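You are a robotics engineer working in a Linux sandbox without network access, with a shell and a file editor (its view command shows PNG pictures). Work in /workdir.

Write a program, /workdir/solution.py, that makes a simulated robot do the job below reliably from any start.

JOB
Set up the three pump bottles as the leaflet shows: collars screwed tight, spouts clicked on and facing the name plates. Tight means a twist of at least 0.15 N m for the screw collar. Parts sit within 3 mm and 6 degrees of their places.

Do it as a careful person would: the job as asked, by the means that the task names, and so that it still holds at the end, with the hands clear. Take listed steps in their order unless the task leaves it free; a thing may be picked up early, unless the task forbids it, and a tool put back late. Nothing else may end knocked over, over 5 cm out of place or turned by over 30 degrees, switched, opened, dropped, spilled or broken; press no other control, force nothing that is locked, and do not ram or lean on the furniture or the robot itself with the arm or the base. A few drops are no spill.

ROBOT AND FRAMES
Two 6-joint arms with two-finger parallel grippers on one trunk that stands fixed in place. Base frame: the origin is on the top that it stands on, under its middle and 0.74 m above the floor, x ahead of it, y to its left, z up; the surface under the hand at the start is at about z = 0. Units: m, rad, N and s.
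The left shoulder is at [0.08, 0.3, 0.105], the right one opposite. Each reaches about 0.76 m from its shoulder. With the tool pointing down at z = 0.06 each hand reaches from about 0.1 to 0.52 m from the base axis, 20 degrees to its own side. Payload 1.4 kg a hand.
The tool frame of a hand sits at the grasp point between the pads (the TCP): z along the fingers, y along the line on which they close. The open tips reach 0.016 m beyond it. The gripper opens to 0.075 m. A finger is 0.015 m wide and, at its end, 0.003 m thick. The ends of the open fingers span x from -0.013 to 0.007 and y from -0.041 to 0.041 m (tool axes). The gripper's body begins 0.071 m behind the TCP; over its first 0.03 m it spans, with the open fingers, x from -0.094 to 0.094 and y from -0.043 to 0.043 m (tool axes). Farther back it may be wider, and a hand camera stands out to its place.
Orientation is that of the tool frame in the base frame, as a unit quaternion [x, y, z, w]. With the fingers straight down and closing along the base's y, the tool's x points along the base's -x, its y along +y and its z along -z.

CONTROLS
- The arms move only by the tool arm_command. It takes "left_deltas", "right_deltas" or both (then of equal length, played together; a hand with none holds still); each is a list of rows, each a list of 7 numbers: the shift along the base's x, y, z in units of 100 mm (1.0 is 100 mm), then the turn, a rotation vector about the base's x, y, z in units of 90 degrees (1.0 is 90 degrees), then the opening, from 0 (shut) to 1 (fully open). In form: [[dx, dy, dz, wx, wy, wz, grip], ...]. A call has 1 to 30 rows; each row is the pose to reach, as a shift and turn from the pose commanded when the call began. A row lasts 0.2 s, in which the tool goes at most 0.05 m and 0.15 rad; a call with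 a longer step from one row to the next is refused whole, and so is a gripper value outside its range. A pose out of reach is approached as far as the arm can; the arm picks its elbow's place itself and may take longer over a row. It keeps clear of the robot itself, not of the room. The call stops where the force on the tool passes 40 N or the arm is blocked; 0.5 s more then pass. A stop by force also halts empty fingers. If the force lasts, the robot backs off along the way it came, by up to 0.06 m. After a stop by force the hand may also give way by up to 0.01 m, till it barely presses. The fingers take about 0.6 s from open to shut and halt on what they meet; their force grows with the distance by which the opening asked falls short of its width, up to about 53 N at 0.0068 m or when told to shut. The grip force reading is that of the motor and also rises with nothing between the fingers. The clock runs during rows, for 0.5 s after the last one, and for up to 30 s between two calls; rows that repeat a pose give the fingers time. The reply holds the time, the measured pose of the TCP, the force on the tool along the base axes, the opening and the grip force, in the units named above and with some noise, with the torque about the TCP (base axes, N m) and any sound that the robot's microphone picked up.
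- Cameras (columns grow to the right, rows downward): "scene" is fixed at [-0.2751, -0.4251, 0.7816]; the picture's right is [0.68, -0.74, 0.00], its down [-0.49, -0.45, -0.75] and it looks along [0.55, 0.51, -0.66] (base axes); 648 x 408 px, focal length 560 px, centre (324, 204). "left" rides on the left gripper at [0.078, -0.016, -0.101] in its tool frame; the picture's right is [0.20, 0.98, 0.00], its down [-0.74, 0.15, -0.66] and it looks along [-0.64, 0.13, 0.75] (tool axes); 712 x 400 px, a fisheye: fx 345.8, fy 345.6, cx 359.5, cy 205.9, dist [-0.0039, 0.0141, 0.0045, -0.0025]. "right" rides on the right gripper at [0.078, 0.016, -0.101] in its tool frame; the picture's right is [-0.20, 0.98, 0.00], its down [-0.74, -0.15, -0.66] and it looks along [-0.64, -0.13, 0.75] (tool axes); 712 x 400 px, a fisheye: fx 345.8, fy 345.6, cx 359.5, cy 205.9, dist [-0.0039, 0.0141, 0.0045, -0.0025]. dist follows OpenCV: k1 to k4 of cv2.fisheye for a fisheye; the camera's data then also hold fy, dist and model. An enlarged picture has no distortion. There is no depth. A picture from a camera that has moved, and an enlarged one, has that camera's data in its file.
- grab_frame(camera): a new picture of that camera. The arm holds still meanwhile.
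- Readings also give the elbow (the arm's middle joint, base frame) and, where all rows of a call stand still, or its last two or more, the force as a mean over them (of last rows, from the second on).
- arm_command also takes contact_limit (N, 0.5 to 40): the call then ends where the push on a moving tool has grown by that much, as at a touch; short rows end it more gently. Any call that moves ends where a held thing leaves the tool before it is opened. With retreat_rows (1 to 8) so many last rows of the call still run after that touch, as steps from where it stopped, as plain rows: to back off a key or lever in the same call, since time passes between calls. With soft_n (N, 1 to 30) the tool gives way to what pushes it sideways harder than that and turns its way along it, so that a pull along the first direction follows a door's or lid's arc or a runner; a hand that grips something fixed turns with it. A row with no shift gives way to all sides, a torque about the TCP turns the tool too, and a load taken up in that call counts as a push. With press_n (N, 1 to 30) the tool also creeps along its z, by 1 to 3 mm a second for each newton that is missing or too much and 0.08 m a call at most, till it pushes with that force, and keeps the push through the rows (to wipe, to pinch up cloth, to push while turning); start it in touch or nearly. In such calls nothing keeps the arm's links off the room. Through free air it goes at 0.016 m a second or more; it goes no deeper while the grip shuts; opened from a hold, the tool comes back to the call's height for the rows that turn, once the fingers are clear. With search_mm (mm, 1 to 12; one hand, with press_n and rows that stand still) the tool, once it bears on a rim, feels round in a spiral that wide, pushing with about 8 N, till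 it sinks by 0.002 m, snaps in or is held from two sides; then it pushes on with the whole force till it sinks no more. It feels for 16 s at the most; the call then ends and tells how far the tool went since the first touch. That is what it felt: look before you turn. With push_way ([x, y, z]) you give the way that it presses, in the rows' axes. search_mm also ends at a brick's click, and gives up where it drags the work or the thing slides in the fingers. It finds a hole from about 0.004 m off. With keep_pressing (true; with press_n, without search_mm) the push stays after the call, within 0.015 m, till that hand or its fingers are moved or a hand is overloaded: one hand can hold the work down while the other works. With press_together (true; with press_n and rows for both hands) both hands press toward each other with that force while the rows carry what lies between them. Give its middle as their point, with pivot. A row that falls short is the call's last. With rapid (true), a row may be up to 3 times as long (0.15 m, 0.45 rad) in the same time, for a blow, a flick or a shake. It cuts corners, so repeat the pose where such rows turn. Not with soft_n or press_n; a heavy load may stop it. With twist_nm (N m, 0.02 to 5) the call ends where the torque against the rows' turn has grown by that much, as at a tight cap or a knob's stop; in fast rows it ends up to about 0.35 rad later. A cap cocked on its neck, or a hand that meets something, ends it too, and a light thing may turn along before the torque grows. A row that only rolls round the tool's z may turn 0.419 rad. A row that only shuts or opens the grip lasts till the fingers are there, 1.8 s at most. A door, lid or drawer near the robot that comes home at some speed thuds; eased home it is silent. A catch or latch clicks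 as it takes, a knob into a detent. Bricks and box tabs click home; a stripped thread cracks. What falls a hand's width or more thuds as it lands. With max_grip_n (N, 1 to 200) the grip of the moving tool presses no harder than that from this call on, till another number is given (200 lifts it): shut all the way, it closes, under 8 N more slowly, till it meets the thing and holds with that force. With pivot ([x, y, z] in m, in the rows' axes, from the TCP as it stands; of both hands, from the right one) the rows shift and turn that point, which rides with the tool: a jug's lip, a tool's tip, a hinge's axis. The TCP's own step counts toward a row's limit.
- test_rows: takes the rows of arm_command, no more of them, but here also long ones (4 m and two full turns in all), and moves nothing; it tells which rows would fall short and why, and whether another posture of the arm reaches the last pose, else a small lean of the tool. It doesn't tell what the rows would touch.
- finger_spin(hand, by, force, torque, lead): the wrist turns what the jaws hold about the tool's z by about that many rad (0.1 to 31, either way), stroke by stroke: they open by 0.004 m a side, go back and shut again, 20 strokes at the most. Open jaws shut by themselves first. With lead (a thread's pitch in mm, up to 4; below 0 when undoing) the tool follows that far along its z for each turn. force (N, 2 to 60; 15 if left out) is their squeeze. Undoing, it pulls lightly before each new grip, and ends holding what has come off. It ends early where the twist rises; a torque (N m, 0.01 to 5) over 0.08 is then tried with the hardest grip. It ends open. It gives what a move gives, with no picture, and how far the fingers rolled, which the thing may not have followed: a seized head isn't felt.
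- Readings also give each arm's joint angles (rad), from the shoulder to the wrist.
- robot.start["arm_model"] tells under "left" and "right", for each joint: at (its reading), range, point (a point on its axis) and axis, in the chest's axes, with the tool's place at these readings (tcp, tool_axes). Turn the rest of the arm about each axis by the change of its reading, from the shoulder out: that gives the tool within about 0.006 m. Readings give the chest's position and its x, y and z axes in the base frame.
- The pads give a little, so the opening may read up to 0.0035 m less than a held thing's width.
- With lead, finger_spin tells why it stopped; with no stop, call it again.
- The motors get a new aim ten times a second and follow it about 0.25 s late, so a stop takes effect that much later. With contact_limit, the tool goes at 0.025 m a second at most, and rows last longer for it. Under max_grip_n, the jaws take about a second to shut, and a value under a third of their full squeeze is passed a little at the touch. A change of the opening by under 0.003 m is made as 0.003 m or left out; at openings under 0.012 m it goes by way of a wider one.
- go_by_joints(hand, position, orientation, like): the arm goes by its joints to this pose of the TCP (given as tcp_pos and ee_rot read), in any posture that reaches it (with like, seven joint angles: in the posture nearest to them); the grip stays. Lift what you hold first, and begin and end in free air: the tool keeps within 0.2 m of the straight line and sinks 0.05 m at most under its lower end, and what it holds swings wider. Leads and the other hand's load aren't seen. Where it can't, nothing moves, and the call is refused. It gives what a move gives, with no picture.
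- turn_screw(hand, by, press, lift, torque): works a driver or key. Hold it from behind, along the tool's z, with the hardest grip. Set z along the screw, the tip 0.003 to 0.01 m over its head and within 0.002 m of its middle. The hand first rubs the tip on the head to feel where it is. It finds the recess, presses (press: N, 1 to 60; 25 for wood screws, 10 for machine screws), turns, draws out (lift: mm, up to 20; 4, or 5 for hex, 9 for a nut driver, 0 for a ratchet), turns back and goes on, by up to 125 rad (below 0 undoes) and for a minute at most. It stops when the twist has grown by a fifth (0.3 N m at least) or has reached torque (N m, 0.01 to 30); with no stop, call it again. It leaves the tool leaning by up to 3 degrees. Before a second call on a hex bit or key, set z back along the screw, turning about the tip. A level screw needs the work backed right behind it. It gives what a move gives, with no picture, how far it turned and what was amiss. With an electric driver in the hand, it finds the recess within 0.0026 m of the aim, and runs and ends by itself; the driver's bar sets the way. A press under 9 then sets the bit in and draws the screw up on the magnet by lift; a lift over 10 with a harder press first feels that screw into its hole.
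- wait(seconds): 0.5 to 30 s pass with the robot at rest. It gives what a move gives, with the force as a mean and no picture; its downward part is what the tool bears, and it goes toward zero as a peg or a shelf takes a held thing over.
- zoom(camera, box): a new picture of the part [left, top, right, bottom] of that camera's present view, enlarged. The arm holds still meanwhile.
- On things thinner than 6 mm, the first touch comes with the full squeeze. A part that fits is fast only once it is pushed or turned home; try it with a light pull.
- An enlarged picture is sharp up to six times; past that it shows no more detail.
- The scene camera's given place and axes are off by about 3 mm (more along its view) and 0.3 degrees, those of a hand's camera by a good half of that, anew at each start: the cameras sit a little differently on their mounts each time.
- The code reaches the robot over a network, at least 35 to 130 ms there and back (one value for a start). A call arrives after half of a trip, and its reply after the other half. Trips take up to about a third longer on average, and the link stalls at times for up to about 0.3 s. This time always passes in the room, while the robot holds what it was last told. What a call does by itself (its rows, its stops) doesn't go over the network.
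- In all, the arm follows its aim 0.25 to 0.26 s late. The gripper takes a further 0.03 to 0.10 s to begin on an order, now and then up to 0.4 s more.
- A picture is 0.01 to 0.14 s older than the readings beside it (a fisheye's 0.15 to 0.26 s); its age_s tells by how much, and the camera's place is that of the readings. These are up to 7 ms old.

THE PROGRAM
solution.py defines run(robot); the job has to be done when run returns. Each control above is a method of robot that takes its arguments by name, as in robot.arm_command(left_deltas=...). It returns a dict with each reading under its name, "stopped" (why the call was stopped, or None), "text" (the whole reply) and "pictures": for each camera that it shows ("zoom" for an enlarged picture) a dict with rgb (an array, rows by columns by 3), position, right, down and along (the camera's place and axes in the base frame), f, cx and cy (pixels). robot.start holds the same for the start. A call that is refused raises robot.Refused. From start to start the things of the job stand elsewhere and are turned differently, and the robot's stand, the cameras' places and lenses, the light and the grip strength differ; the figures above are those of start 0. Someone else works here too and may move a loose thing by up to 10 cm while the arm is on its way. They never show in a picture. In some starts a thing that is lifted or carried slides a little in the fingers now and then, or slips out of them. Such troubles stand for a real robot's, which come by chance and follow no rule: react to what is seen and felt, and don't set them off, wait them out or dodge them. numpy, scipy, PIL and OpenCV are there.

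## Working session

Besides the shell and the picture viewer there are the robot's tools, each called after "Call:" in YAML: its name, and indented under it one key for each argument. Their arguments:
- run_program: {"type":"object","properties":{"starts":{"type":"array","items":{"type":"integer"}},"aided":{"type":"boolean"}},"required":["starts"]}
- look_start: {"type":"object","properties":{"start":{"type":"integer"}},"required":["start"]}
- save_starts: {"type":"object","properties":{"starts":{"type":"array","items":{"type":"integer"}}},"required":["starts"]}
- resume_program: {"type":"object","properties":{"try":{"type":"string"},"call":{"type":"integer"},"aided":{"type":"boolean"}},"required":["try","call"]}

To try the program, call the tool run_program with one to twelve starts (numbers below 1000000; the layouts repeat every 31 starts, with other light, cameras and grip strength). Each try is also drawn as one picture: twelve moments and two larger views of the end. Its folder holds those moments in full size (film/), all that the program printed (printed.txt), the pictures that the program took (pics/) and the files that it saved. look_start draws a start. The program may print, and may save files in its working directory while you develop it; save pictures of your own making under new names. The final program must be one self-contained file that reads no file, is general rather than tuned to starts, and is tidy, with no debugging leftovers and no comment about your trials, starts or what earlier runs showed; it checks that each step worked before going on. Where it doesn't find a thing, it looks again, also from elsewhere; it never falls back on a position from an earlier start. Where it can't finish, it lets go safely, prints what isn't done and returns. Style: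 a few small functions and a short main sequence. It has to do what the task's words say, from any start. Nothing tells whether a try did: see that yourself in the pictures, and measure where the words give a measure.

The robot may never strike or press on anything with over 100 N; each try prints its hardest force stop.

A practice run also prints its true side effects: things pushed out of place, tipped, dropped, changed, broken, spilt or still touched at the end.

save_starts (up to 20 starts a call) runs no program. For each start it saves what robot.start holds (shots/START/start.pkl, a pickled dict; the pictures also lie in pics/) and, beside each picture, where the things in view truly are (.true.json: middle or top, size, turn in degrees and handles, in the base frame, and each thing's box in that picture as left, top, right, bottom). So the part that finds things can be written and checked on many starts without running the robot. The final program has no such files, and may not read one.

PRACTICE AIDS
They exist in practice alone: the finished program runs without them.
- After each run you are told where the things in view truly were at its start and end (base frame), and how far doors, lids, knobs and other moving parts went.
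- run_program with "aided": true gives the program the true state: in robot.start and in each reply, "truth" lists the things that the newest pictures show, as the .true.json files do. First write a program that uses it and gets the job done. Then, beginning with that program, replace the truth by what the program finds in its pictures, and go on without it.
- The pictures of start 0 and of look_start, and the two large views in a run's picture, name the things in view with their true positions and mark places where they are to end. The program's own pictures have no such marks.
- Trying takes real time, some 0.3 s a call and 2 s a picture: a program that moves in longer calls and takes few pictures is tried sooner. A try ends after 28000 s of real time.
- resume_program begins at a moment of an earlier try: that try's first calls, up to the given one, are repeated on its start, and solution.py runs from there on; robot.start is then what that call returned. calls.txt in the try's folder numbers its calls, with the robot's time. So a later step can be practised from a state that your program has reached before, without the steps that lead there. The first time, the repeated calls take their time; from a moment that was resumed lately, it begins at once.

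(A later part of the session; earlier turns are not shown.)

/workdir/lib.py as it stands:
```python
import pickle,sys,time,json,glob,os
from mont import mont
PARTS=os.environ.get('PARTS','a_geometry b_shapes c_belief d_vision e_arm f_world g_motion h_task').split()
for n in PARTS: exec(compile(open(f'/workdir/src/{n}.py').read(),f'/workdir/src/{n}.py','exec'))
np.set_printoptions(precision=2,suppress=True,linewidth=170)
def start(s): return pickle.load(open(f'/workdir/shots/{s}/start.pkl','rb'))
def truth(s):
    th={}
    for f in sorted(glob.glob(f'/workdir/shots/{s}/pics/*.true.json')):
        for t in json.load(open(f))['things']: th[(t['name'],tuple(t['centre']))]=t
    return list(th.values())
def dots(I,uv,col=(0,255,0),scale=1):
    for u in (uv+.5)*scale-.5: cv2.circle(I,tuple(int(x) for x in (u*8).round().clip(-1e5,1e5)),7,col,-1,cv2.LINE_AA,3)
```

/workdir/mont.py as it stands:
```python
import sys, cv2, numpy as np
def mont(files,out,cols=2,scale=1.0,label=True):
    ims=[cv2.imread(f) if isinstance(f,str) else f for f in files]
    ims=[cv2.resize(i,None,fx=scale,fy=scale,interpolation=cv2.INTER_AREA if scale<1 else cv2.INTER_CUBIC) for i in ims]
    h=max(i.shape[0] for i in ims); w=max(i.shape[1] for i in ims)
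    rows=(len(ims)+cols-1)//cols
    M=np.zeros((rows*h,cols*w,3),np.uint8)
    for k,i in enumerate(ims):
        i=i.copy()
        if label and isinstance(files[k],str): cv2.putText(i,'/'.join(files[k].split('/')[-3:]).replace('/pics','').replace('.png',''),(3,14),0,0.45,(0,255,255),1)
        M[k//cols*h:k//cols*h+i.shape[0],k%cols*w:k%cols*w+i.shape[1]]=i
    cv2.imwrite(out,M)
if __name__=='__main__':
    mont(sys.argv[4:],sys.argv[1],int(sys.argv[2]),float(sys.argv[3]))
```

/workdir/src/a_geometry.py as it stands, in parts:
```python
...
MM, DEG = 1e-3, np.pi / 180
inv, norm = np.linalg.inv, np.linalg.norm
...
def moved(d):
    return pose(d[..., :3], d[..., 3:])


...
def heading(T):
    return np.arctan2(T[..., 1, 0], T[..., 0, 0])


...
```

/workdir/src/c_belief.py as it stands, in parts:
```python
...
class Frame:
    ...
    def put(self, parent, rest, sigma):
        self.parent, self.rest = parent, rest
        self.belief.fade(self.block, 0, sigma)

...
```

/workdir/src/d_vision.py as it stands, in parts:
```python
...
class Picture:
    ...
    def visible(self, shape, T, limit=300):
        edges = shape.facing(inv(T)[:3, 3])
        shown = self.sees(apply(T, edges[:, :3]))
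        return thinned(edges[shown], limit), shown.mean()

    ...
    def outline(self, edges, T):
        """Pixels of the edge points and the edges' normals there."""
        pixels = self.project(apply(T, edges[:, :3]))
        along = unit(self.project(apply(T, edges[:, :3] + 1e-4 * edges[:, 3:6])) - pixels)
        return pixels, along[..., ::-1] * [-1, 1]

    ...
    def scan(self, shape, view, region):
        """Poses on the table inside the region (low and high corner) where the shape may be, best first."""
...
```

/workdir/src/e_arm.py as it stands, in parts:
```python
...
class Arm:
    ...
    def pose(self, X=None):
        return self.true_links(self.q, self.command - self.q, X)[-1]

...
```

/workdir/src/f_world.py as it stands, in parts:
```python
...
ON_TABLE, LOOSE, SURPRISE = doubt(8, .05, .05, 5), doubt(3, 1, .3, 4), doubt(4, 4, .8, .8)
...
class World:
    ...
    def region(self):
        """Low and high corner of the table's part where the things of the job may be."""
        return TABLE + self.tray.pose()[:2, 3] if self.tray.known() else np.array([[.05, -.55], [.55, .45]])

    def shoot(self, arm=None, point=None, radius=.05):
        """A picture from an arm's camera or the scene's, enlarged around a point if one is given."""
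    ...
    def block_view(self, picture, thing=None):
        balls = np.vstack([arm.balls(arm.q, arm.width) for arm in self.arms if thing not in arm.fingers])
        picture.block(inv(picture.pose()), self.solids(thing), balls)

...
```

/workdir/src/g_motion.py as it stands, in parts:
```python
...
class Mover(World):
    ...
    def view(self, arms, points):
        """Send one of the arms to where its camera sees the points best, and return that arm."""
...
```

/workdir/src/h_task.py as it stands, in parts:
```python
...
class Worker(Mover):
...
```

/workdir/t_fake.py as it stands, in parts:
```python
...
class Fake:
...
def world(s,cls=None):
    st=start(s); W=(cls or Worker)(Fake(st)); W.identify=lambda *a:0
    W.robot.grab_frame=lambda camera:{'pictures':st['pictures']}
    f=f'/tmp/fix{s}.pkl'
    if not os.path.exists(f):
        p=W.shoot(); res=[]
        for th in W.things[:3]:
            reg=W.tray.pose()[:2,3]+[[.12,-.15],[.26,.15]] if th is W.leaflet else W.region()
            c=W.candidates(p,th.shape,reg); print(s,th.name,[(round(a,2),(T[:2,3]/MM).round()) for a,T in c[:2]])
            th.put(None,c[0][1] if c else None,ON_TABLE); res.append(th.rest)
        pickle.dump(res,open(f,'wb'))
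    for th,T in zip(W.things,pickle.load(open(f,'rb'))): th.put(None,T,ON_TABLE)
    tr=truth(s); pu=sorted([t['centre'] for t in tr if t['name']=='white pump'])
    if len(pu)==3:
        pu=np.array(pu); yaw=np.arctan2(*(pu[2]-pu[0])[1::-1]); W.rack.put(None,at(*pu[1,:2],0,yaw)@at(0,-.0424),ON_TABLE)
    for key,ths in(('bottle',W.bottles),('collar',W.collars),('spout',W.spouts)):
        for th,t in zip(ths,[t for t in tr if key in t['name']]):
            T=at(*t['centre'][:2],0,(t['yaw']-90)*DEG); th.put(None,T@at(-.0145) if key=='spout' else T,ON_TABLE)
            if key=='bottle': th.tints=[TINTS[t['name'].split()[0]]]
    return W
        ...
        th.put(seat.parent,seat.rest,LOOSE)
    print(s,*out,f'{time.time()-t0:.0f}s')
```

View /tmp/a.png

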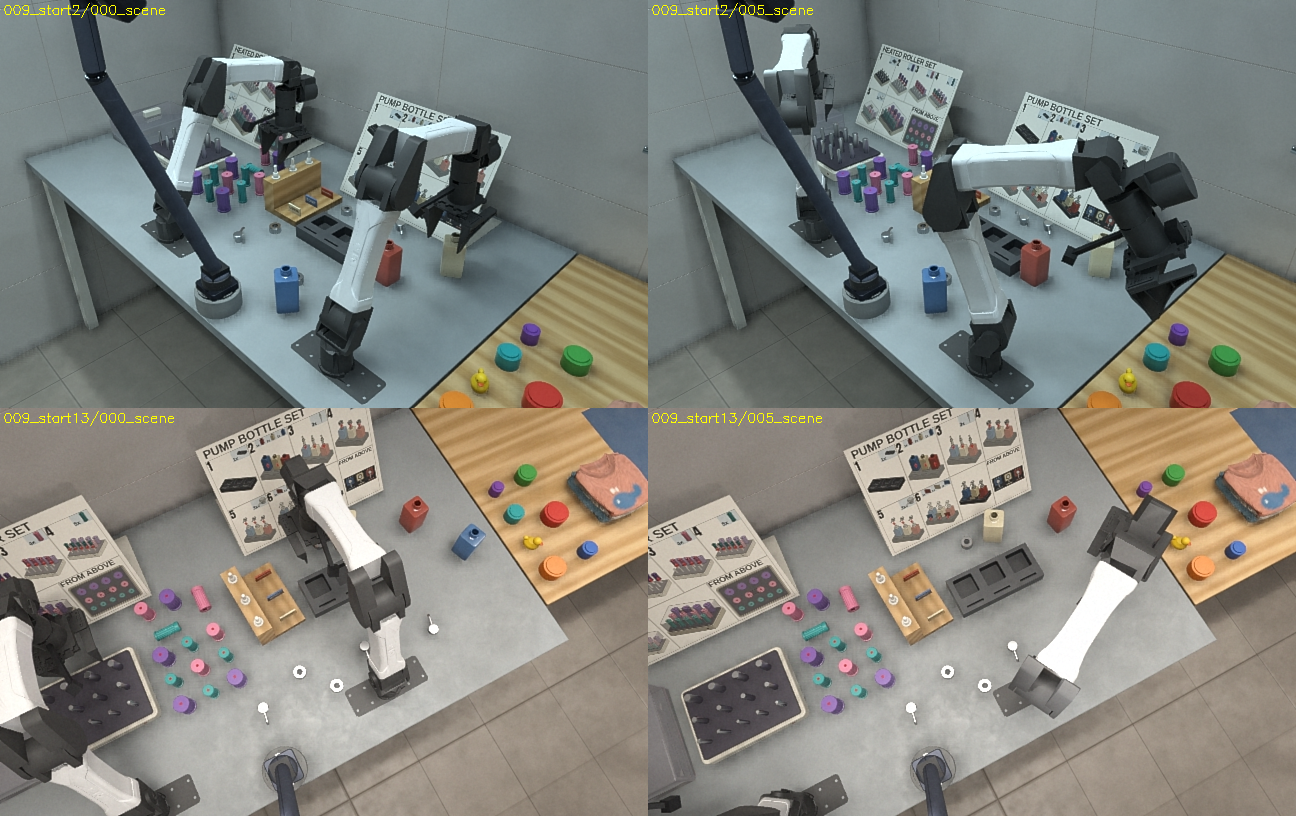

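```bash
cd /workdir && cat > t_big.py <<'EOF'
from t_fake import *
from PIL import Image
def load(run,name):
    d=json.load(open(f'{run}/pics/{name}.json')); d['rgb']=np.array(Image.open(f'{run}/pics/{name}.png').convert('RGB')); return d
ims=[]
for s in map(int,sys.argv[1:]):
    st=start(s); W=Worker(Fake(st)); W.robot.grab_frame=lambda camera:{'pictures':st['pictures']}
    p=W.shoot(); I=p.data['rgb'][...,::-1].copy(); t0=time.time(); out=[]
    for th in W.things[:3]:
        reg=W.tray.pose()[:2,3]+[[.12,-.15],[.26,.15]] if th is W.leaflet else W.region()
        W.block_view(p); view=inv(p.pose()); c=[]
        for T in p.scan(th.shape,view,reg):
            fit=p.fit(partial(p.visible,th.shape),view@T,np.diag(LOOSE**2))
            if fit and fit.shown>.25: c.append((fit.agreement,fit.shown,T@moved(fit.twist*[1,1,0,0,0,1])))
        c.sort(key=lambda c:-c[0])
        out.append(th.name+' '+' '.join(f'{a:.2f}/{sh:.2f}@{T[0,3]/MM:.0f},{T[1,3]/MM:.0f},{heading(T)/DEG:.0f}' for a,sh,T in c[:3]))
        if not c: break
        th.put(None,c[0][2],ON_TABLE); E,_=p.visible(th.shape,view@th.pose()); dots(I,p.outline(E,view@th.pose())[0])
    print(s,' | '.join(out),f'{time.time()-t0:.0f}s',flush=True); cv2.imwrite(f'/tmp/big{s}.png',I)
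EOF
(timeout 500 python3 t_big.py 0 1 2 3 4 5 6 7 8 9 > /tmp/o1 2>&1 &  timeout 500 python3 t_big.py 10 11 12 13 14 15 16 17 18 19 > /tmp/o2 2>&1; wait); cat /tmp/o1 /tmp/o2; python3 mont.py /tmp/a.png 4 .75 $(for i in $(seq 0 19); do echo /tmp/big$i.png; done); python3 -c "
from t_fake import *
W=Worker(Fake(start(0))); print(W.arms[0].range, W.arms[1].range)"
```

```text
0 tray 0.93/1.00@335,50,0 0.62/1.00@334,123,0 0.61/1.00@335,-26,0 | rack 0.95/0.95@307,264,-14 0.72/0.39@490,-305,-0 0.71/0.35@337,-305,0 | leaflet 0.91/0.79@522,22,-2 0.82/0.59@516,-74,-2 0.68/0.58@522,-92,-0 7s
1 tray 0.98/0.75@344,-39,0 0.85/0.52@346,-112,0 0.71/1.00@343,37,1 | rack 0.92/0.92@378,169,4 0.54/0.60@403,-248,26 0.50/0.93@356,176,-6 | leaflet 0.41/0.54@463,132,1 0.33/0.54@466,90,2 0.33/0.52@508,51,6 6s
2 tray 0.88/0.61@340,-36,-0 0.72/0.89@339,38,1 0.54/0.95@329,58,9 | rack 0.93/0.92@407,175,1 0.56/1.00@396,192,-14 0.51/0.29@617,-175,6 | leaflet 0.38/0.47@531,67,5 0.32/0.52@525,97,4 0.32/0.47@486,77,-2 7s
3 tray 0.96/1.00@335,-138,0 0.69/1.00@335,-63,0 0.61/0.76@337,26,-1 | rack 0.88/0.67@384,62,5 0.62/0.66@40,-456,1 0.53/0.98@329,-421,17 | leaflet 0.89/0.93@531,-150,-0 0.73/0.84@531,-252,-0 0.70/0.79@532,-51,-0 7s
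4 tray 1.00/1.00@343,-43,-0 0.63/1.00@343,31,0 0.61/1.00@343,-118,-0 | rack 0.95/1.00@369,192,-8 0.60/0.98@664,-215,-2 0.56/0.96@622,-211,-5 | leaflet 0.68/0.90@533,-46,2 0.63/0.86@538,-140,0 0.59/0.86@567,-42,3 7s
5 tray 1.00/1.00@341,-138,-0 0.64/1.00@342,-63,-1 0.60/0.94@341,-214,-0 | rack 0.92/1.00@406,112,-5 0.60/0.93@409,151,-4 0.58/0.81@608,-215,-6 | leaflet 0.83/0.62@525,-45,-1 0.76/0.49@524,-149,-1 0.66/0.40@513,-241,-4 6s
6 tray 0.90/0.82@336,57,0 0.79/0.53@336,-18,0 0.65/0.74@336,36,0 | rack 0.95/0.92@328,291,-6 0.67/0.84@324,251,-6 0.59/0.79@319,216,-5 | leaflet 0.93/0.72@534,49,-0 0.73/0.61@534,-10,-0 0.70/0.82@533,145,0 5s
7 tray 1.00/1.00@340,-38,0 0.64/1.00@340,37,0 0.57/1.00@340,-113,0 | rack 0.92/1.00@360,171,3 0.65/1.00@402,173,3 0.57/1.00@326,170,3 | leaflet 0.90/0.75@531,-63,0 0.62/0.64@522,-168,3 0.57/0.84@532,40,-1 5s
8 tray 0.92/0.97@346,66,-0 0.72/0.74@346,-9,0 0.65/1.00@346,141,-0 | rack 0.93/0.82@427,274,6 0.54/0.57@499,-296,-1 0.53/0.58@438,-296,0 | leaflet 0.81/0.68@549,56,1 0.59/0.73@548,161,1 0.59/0.69@550,75,-1 5s
9 tray 0.93/0.66@296,2,-0 0.61/0.93@296,77,-0 0.53/1.00@287,146,6 | rack 0.92/0.98@331,231,-12 0.75/0.63@354,325,-12 0.44/0.93@522,-357,-3 | leaflet 0.53/0.80@496,92,0 0.51/0.72@535,20,1 0.43/0.91@482,188,4 5s
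10 tray 0.98/1.00@345,-91,-0 0.63/1.00@345,-16,-0 0.62/1.00@344,-165,-0 | rack 0.95/1.00@353,137,-18 0.61/1.00@391,125,-18 0.60/0.93@364,174,-17 | leaflet 0.86/0.95@503,-41,2 0.70/0.80@506,-143,2 0.68/0.60@510,-243,2 7s
11 tray 0.98/1.00@340,-141,0 0.64/1.00@340,-66,0 0.64/1.00@340,-215,0 | rack 0.91/0.84@411,78,14 0.73/0.85@42,-476,1 0.66/0.90@42,-515,1 | leaflet 0.90/0.94@537,-152,-0 0.82/0.78@537,-254,-0 0.65/0.94@587,-168,-1 5s
12 tray 0.98/1.00@290,18,0 0.62/1.00@290,-56,0 0.61/1.00@290,87,-0 | rack 0.92/1.00@304,240,1 0.69/0.71@118,267,-2 0.69/0.60@608,314,14 | leaflet 0.80/0.99@489,8,-0 0.59/0.87@489,-94,-0 0.52/0.85@525,-96,-1 7s
13 tray 0.60/0.90@340,-198,0 0.55/0.70@340,-250,1 0.55/0.96@329,-181,7 | rack 0.71/0.75@424,-135,5 0.68/0.92@614,-207,-2 0.66/0.77@620,173,-1 | leaflet 0.53/0.72@532,-254,2 0.42/0.73@569,-254,-0 0.39/0.70@519,-235,-7 5s
14 tray 0.87/0.83@333,56,0 0.76/0.56@333,-17,0 0.67/0.82@316,35,-1 | rack 0.90/0.95@341,294,-3 0.72/0.86@339,317,-17 0.59/0.93@222,39,-26 | leaflet 0.56/0.66@537,159,-1 0.54/0.65@529,143,2 0.50/0.58@532,-81,0 6s
15 tray 0.97/1.00@339,62,-0 0.60/1.00@339,136,-0 0.59/1.00@338,-13,-0 | rack 0.86/0.97@354,280,3 0.57/1.00@617,147,21 0.53/1.00@620,38,17 | leaflet 0.87/0.83@538,52,-0 0.84/0.66@536,-47,0 0.67/0.77@537,10,-0 7s
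16 tray 0.96/1.00@343,60,0 0.69/0.96@343,-15,0 0.66/1.00@343,135,-0 | rack 0.93/0.75@398,299,1 0.62/0.59@412,382,-21 0.59/1.00@609,19,20 | leaflet 0.88/0.82@540,35,0 0.81/0.70@541,-68,1 0.68/0.78@539,139,-1 5s
17 tray 0.98/1.00@347,63,-0 0.62/1.00@347,139,-0 0.60/1.00@347,-12,-0 | rack 0.88/0.90@413,289,-10 0.55/1.00@627,146,19 0.52/0.88@560,-82,15 | leaflet 0.80/0.93@549,55,-0 0.67/0.87@548,159,-1 0.66/0.71@549,-48,-0 5s
18 tray 0.97/0.86@343,-37,0 0.87/0.58@343,-112,0 0.60/1.00@343,38,-0 | rack 0.93/1.00@424,198,-1 0.56/1.00@612,39,20 0.53/1.00@616,151,26 | leaflet 0.80/0.65@547,-45,1 0.69/0.77@545,58,1 0.64/0.60@545,-87,0 5s
19 tray 0.98/0.79@339,-40,0 0.86/0.52@340,-115,0 0.60/1.00@339,33,-0 | rack 0.91/0.99@410,206,4 0.57/1.00@615,42,20 0.55/0.72@421,271,-27 | leaflet 0.88/0.68@541,-51,1 0.62/0.79@542,56,-0 0.59/0.67@517,-47,-6 6s
[[-2.58  3.02]
 [-1.54  2.06]
 [ 0.03  3.05]
 [-1.54  1.54]
 [ 0.03  3.11]
 [-2.06  2.06]] [[-2.58  3.02]
 [-1.54  2.06]
 [ 0.03  3.05]
 [-1.54  1.54]
 [ 0.03  3.11]
 [-2.06  2.06]]
```

View /tmp/a.png

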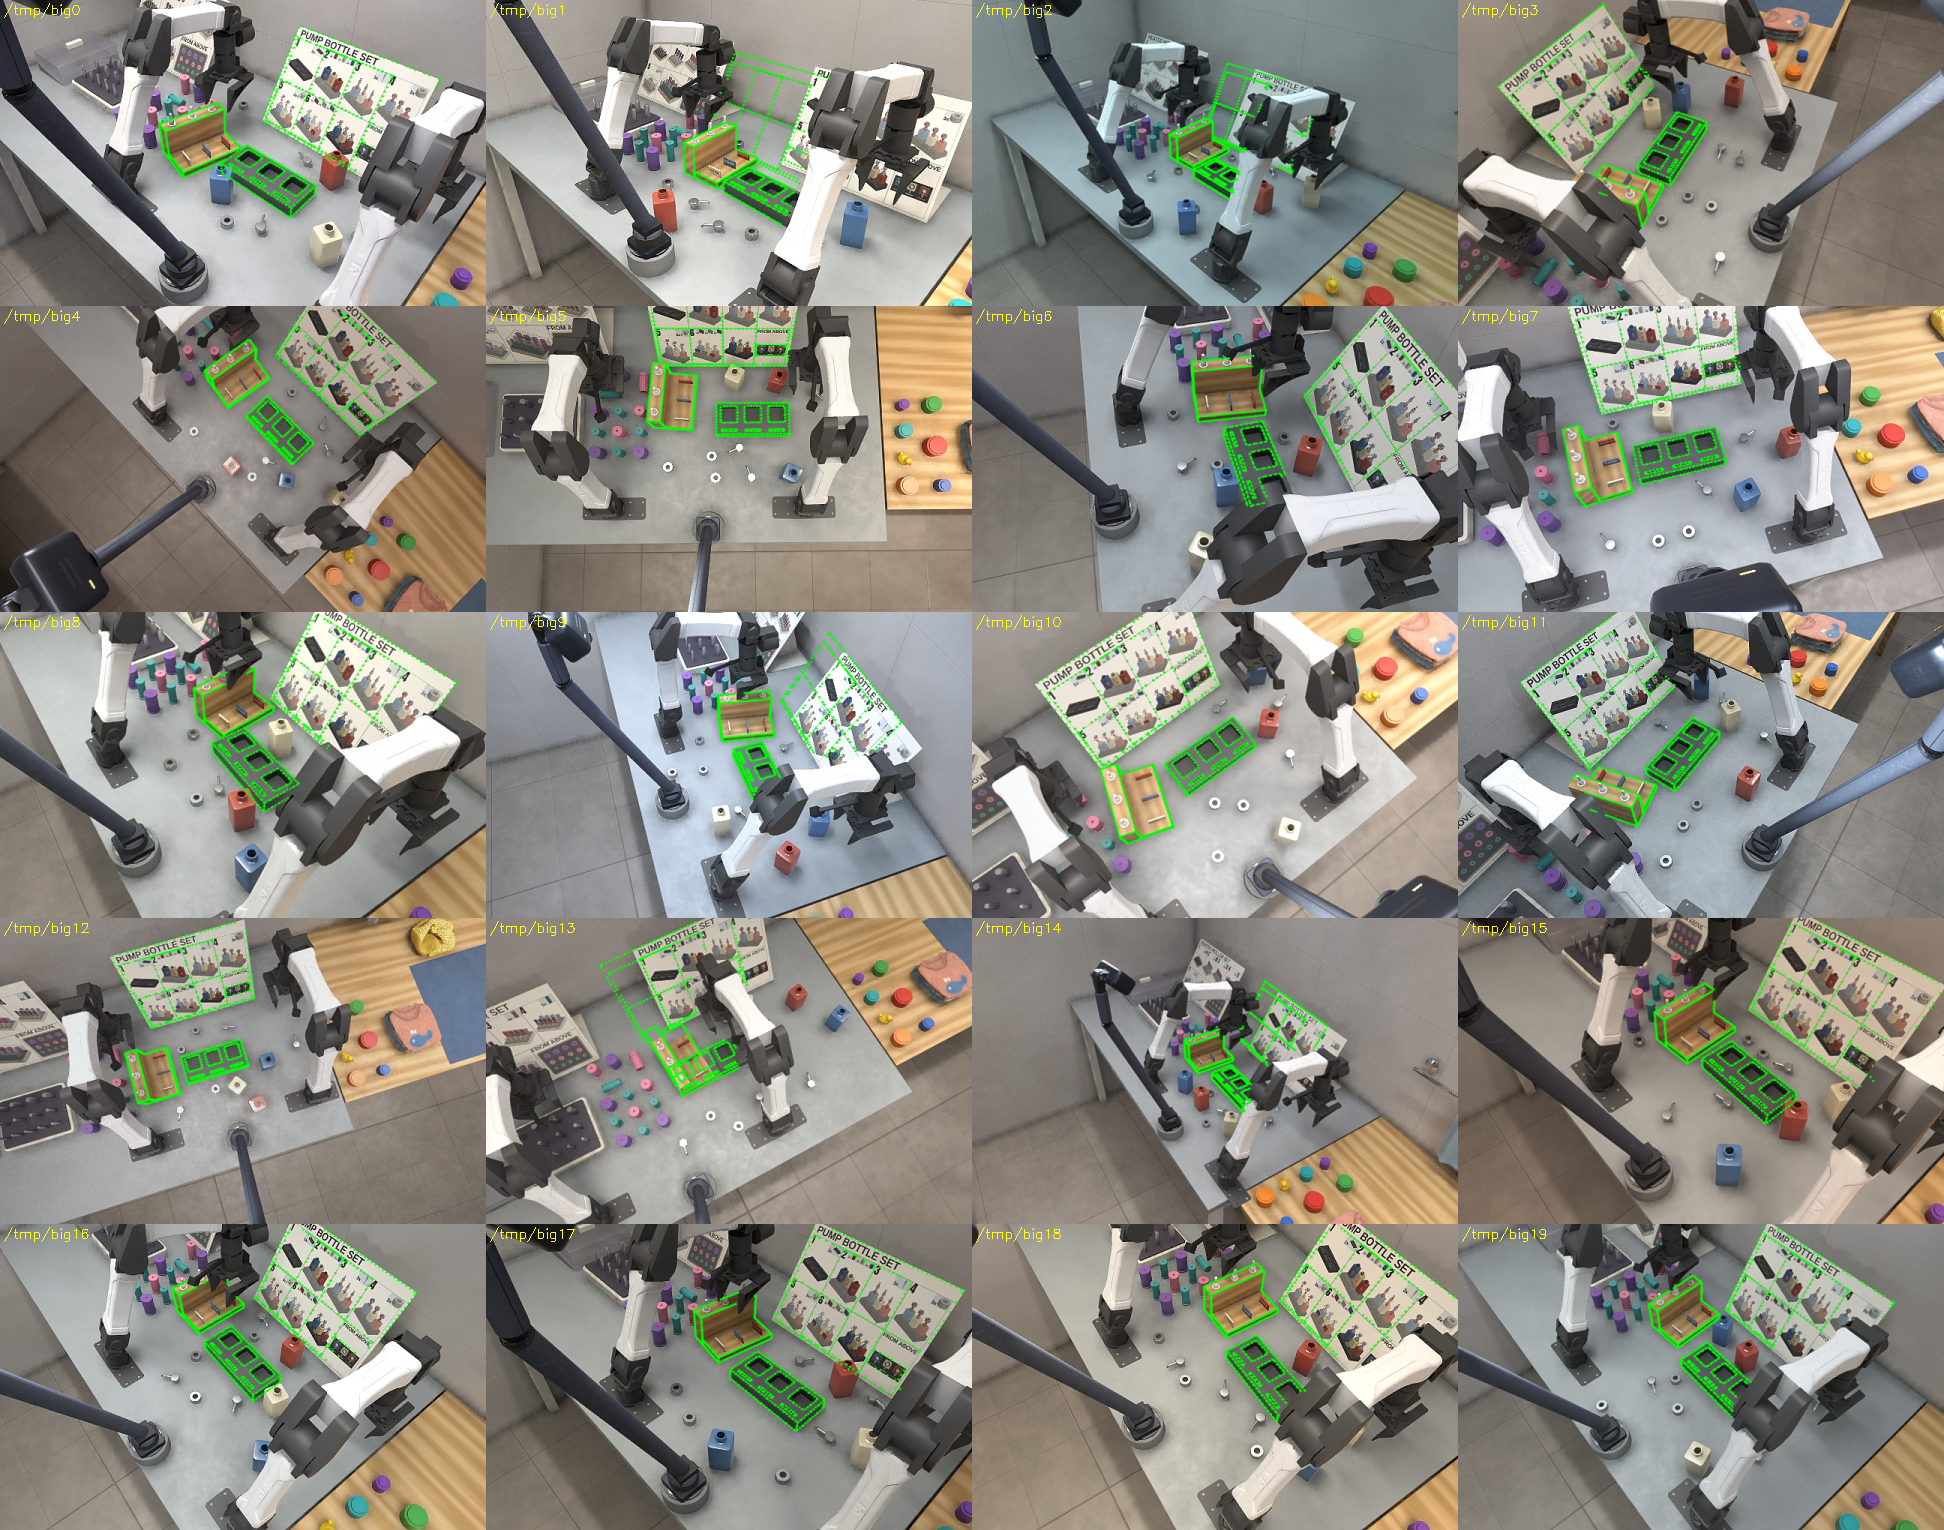

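```bash
cd /workdir && ls runs/008_start38/ | tail -15; ls runs/008_start38/pics | tail -12; tail -25 runs/008_start38/printed.txt; cd runs/008_start38/pics; python3 ../../../mont.py /tmp/a.png 2 1 $(ls *.png | tail -4)
```

```text
o0197.jpg
o0199.jpg
o0201.jpg
o0203.jpg
o0205.jpg
o0207.jpg
o0209.jpg
o0211.jpg
o0213.jpg
o0215.jpg
o0217.jpg
o0219.jpg
pics
printed.txt
solution.py
243_right.json
243_right.png
245_right.json
245_right.png
247_right.json
247_right.png
249_right.json
249_right.png
252_right.json
252_right.png
254_scene.json
254_scene.png
 201   look r w [ 5.7  2.9 -2.2 -0.2  0.3 -0.3] tr85 fi14! fi87 tr98 ra90 bo75 pu88 pu81 co88 co93 co94 sp66 na87 na94 na92
 203   look r w [-1.4  0.5  3.3  0.1  0.2  0.2] tr83 fi99 fi88 tr95 ra94 bo81 pu66 pu87 co79 co87 sp90 na85 na94 na72
 205   look r w [-0.2 -1.  -3.3  0.1 -0.5  0.3] tr83 fi94 fi89 tr98 ra95 bo81 pu85 pu89 co84 co90 sp87 na81 na96 na62
 207   look r w [-4.9 -1.7 -2.4 -1.1 -0.9 -0.3] tr73 fi99 fi82 tr85 ra80 bo90 bo86 co0? co77 co86 sp68 sp82 sp62 na62
 209   look r w [ 4.7  0.6  2.   0.8  0.5 -0.1] tr83 fi91 fi88 tr96 ra90 bo92 pu87 co83 co97 sp82 na75 na70 na96
 211   look r w [-0.7  2.7 -2.   0.3  0.   1.1] tr88 fi29! fi73 tr96 ra95 pu78 pu95 co95 co94 sp75 na92 na83
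 213   look r w [-0.3 -1.4  0.7  0.  -0.  -0.7] tr92 fi5! fi41! tr95 ra94 pu87 pu91 co96 co98 sp74 na94 na85
 215   look r w [-0.  -0.5  2.  -0.1  0.4  0.2] tr74 fi58 fi89 tr91 ra94 bo89 bo75 pu52 pu44! pu53 co83 co92 sp72 sp79 na75 na78 na77
 217   look r w [ 0.9 -2.6  0.7 -0.4  0.4 -1.8] tr81 fi95 fi88 tr99 ra88 bo87 bo98 pu90 pu91 pu62 sp82 sp100 sp75 na94 na81 na47?
 219   look s w  tr98 ra93 bo80 bo94 bo96 pu89 pu91 pu90 co83 co99 co98 sp90 sp90 sp84 na78 na96 na98
      true blue square bottle [ 175. -174.   52.] [0.0, 0.104] yaw 12.0 tilt 0 | est [ 177.54 -174.23    0.     -0.05    0.01   11.55]
      true white pump [420. 214.  72.] [0.01, 0.134] yaw 93.0 tilt 0 | est [422.13 213.9   10.36  -0.07  -0.38   2.82]
      true blue name plate [361. 139.  24.] [0.008, 0.04] yaw -87.0 tilt 0 | est [363.28 139.28   7.78   0.17  -0.37   2.36]
      true cream square bottle [451. -23.  52.] [0.0, 0.104] yaw 163.0 tilt 0 | est [452.99 -22.85  -0.13  -0.08   0.01  72.52]
      true white pump [358. 211.  72.] [0.01, 0.134] yaw 93.0 tilt 0 | est [360.03 211.    10.31   0.01  -0.33   2.82]
      true cream name plate [299. 136.  24.] [0.008, 0.04] yaw -87.0 tilt 0 | est [301.93 136.23   8.08   0.24  -1.87   2.79]
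      true red square bottle [ 289. -330.   52.] [0.0, 0.104] yaw 94.0 tilt 0 | est [ 291.32 -329.86   -0.09   -0.06    0.      3.75]
      true white pump [296. 208.  72.] [0.01, 0.134] yaw 93.0 tilt 0 | est [297.88 207.86  10.26  -0.02  -0.22   2.82]
      true red name plate [423. 142.  24.] [0.008, 0.04] yaw -87.0 tilt 0 | est [424.06 141.94   7.26  -0.52   2.81   2.49]
      true screw collar [131. -15.   8.] [0.0, 0.017] yaw 103.0 tilt 0 | est [132.79 -14.97  -0.11  -0.01  -0.01   1.25]
      true pump spout [158. 184.  11.] [0.0, 0.023] yaw 120.0 tilt 0 | est [147.05 176.59   0.14  -0.    -0.07  30.41]
      true screw collar [127.  62.   8.] [0.0, 0.017] yaw -85.0 tilt 0 | est [128.59  62.17  -0.13  -0.03  -0.01  -0.29]
      true pump spout [235. -80.  11.] [0.0, 0.023] yaw 124.0 tilt 0 | est [225.22 -87.51   0.15   0.04  -0.08  33.63]
      true screw collar [487. 118.   8.] [0.0, 0.017] yaw -75.0 tilt 0 | est [488.37 118.57  -0.04  -0.01   0.01   2.09]
      true pump spout [ 352. -238.   11.] [0.0, 0.023] yaw 23.0 tilt 0 | est [ 348.79 -224.5     0.14   -0.02    0.02  -66.76]
```

View /tmp/a.png

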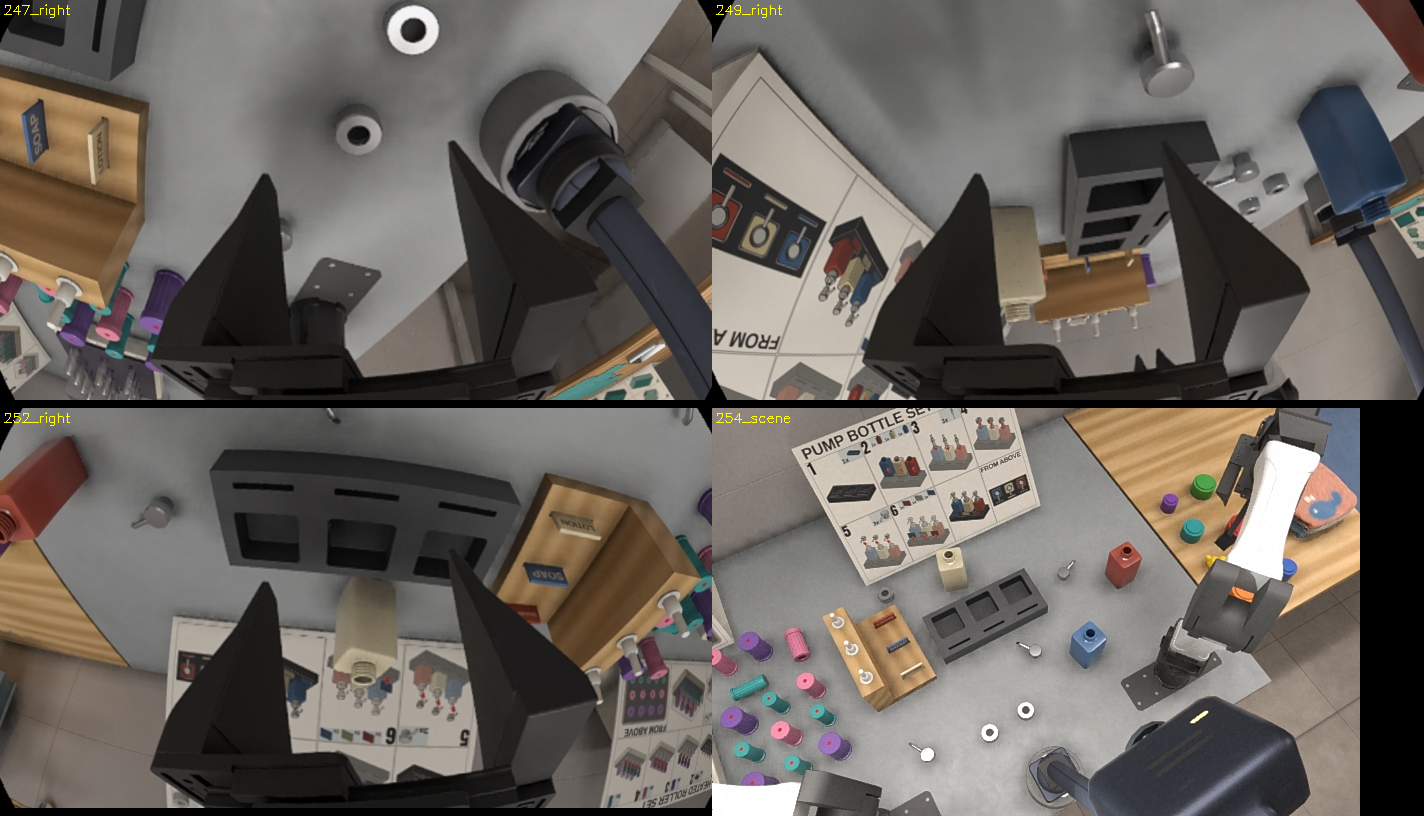

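```bash
cd /workdir && for r in 006_start12 006_start7 007_start12 008_start43; do echo $r; ls runs/$r/*.pkl; ls runs/$r/pics | tail -2; done; grep -n "CHECKPOINT" runs/*/printed.txt; cd runs/007_start12/pics; python3 ../../../mont.py /tmp/a.png 3 .9 $(ls *.png | tail -6)
```

```text
006_start12
runs/006_start12/ck_bottles.pkl
runs/006_start12/ck_pump.pkl
runs/006_start12/ck_survey.pkl
129_zoom.json
129_zoom.png
006_start7
runs/006_start7/ck_bottles.pkl
runs/006_start7/ck_survey.pkl
134_left.json
134_left.png
007_start12
030_scene.json
030_scene.png
008_start43
runs/008_start43/cal.pkl
271_scene.json
271_scene.png
runs/006_start12/printed.txt:31:  24   48.8 CHECKPOINT survey
runs/006_start12/printed.txt:101:  93  134.3 CHECKPOINT bottles
runs/006_start12/printed.txt:113: 107  156.8 CHECKPOINT pump
runs/006_start7/printed.txt:30:  23   47.7 CHECKPOINT survey
runs/006_start7/printed.txt:112: 108  160.1 CHECKPOINT bottlesls: cannot access 'runs/007_start12/*.pkl': No such file or directory
```

View /tmp/a.png

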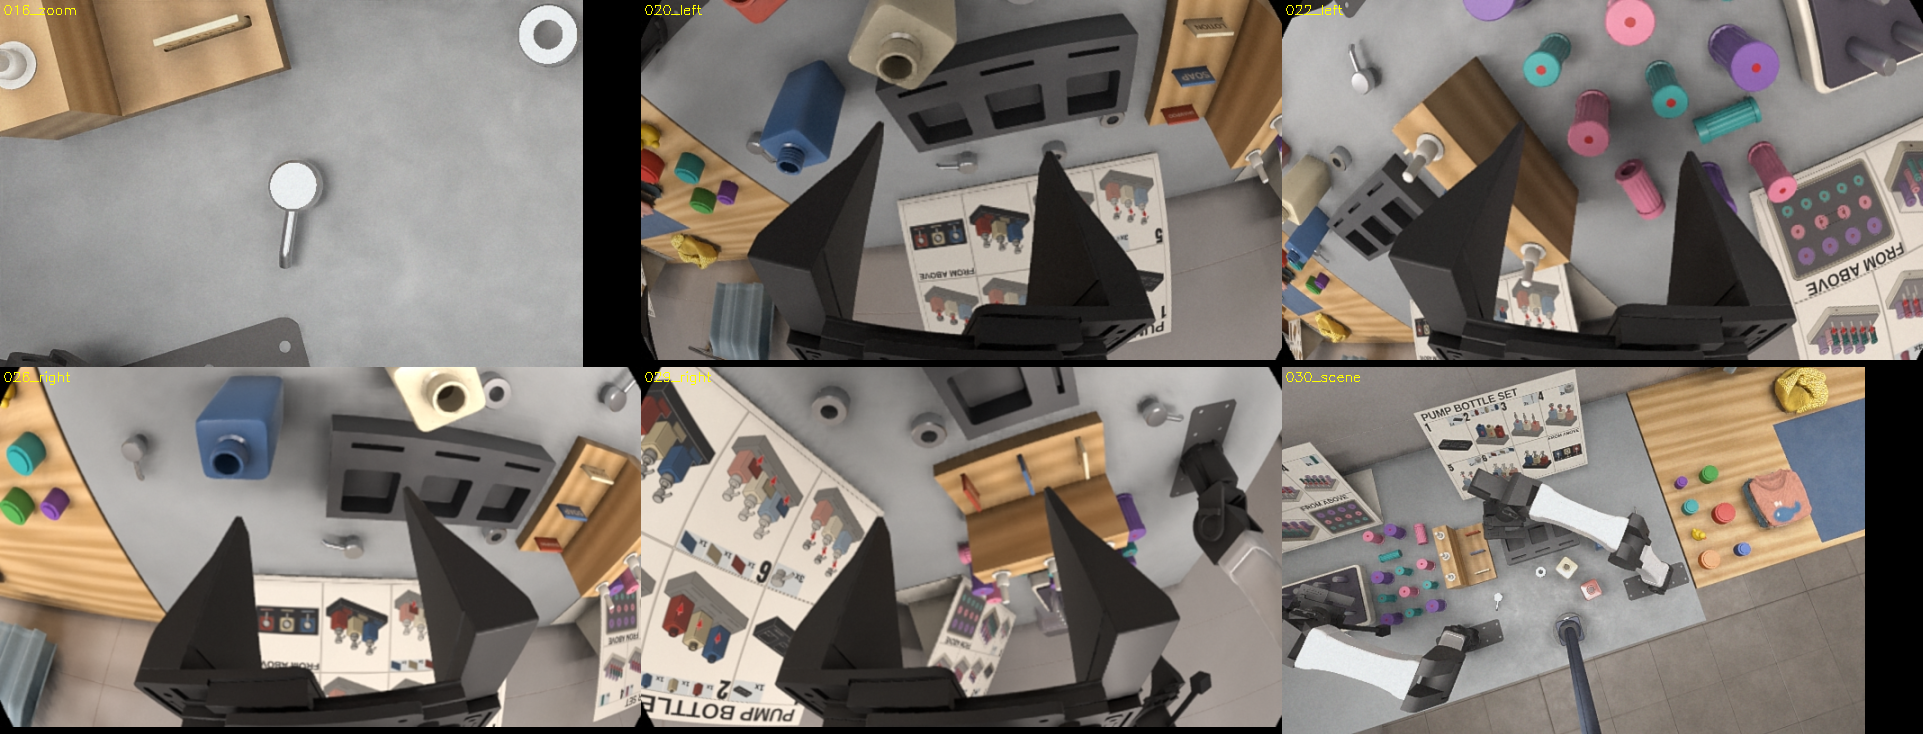

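```bash
cd /workdir && tail -14 runs/006_start12/printed.txt; cd runs/006_start12/pics; python3 ../../../mont.py /tmp/a.png 3 .9 $(ls *.png | tail -6)
```

```text
      true bottle caddy [290.  10.  17.] [0.0, 0.034] yaw -90.0 tilt 0 | est [302.33  16.5    7.77   0.15   0.08   0.45]
  93  134.3 CHECKPOINT bottles
  93  134.3 plan pump [241. 281.  10.] left tilt 30 cost 2.24 0.3s
  96   look l w [-11.   -0.4   4.9  -0.3   0.9   0.4] fi88 fi88 tr79 ra78 bo85 bo100 pu89 pu96 pu81 co73 co91 na98 na70
  97   look l z [-1.2 -1.4  1.5  0.1 -0.   0.3] fi100 fi72 ra62 pu92 pu94 pu84 na100 na100
  99   look l w [ 2.  -2.5 -0.6  0.6  0.3 -0.1] fi88 fi90 tr67 ra52 bo46! pu93 pu77 co50 co37! na50 na63
  99  146.5 off [-0.19 -4.53 -3.08  0.96  0.3   0.33]
 101   look l z [ 0.4 -0.  -0.9  0.   0.  -0. ] fi99 fi92 ra25! pu94 pu85 pu59 na6? na25! na65
 101  149.1 in hand [-0.9   2.43 -2.7   1.4   0.64  1.05]
 103   look l z [-1.   2.1 -0.6  0.  -0.   0.4] fi94 fi92 ra75 pu90 pu97 pu97 co86 na96
 105   look l w [ 0.  0. -0.  0. -0.  0.] fi86 fi84 bo24! bo24! pu82 co23! sp30! sp42!
 106   look l z [ 0.  -0.1 -0.1 -0.   0.  -0. ] fi77 fi93 tr45? bo32! bo26! bo26! pu88 co14! sp33!
 107   look s z  tr93 ra7? bo90 bo91 bo98 pu40? co93 sp86 na21?
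 107  156.8 CHECKPOINT pump
```

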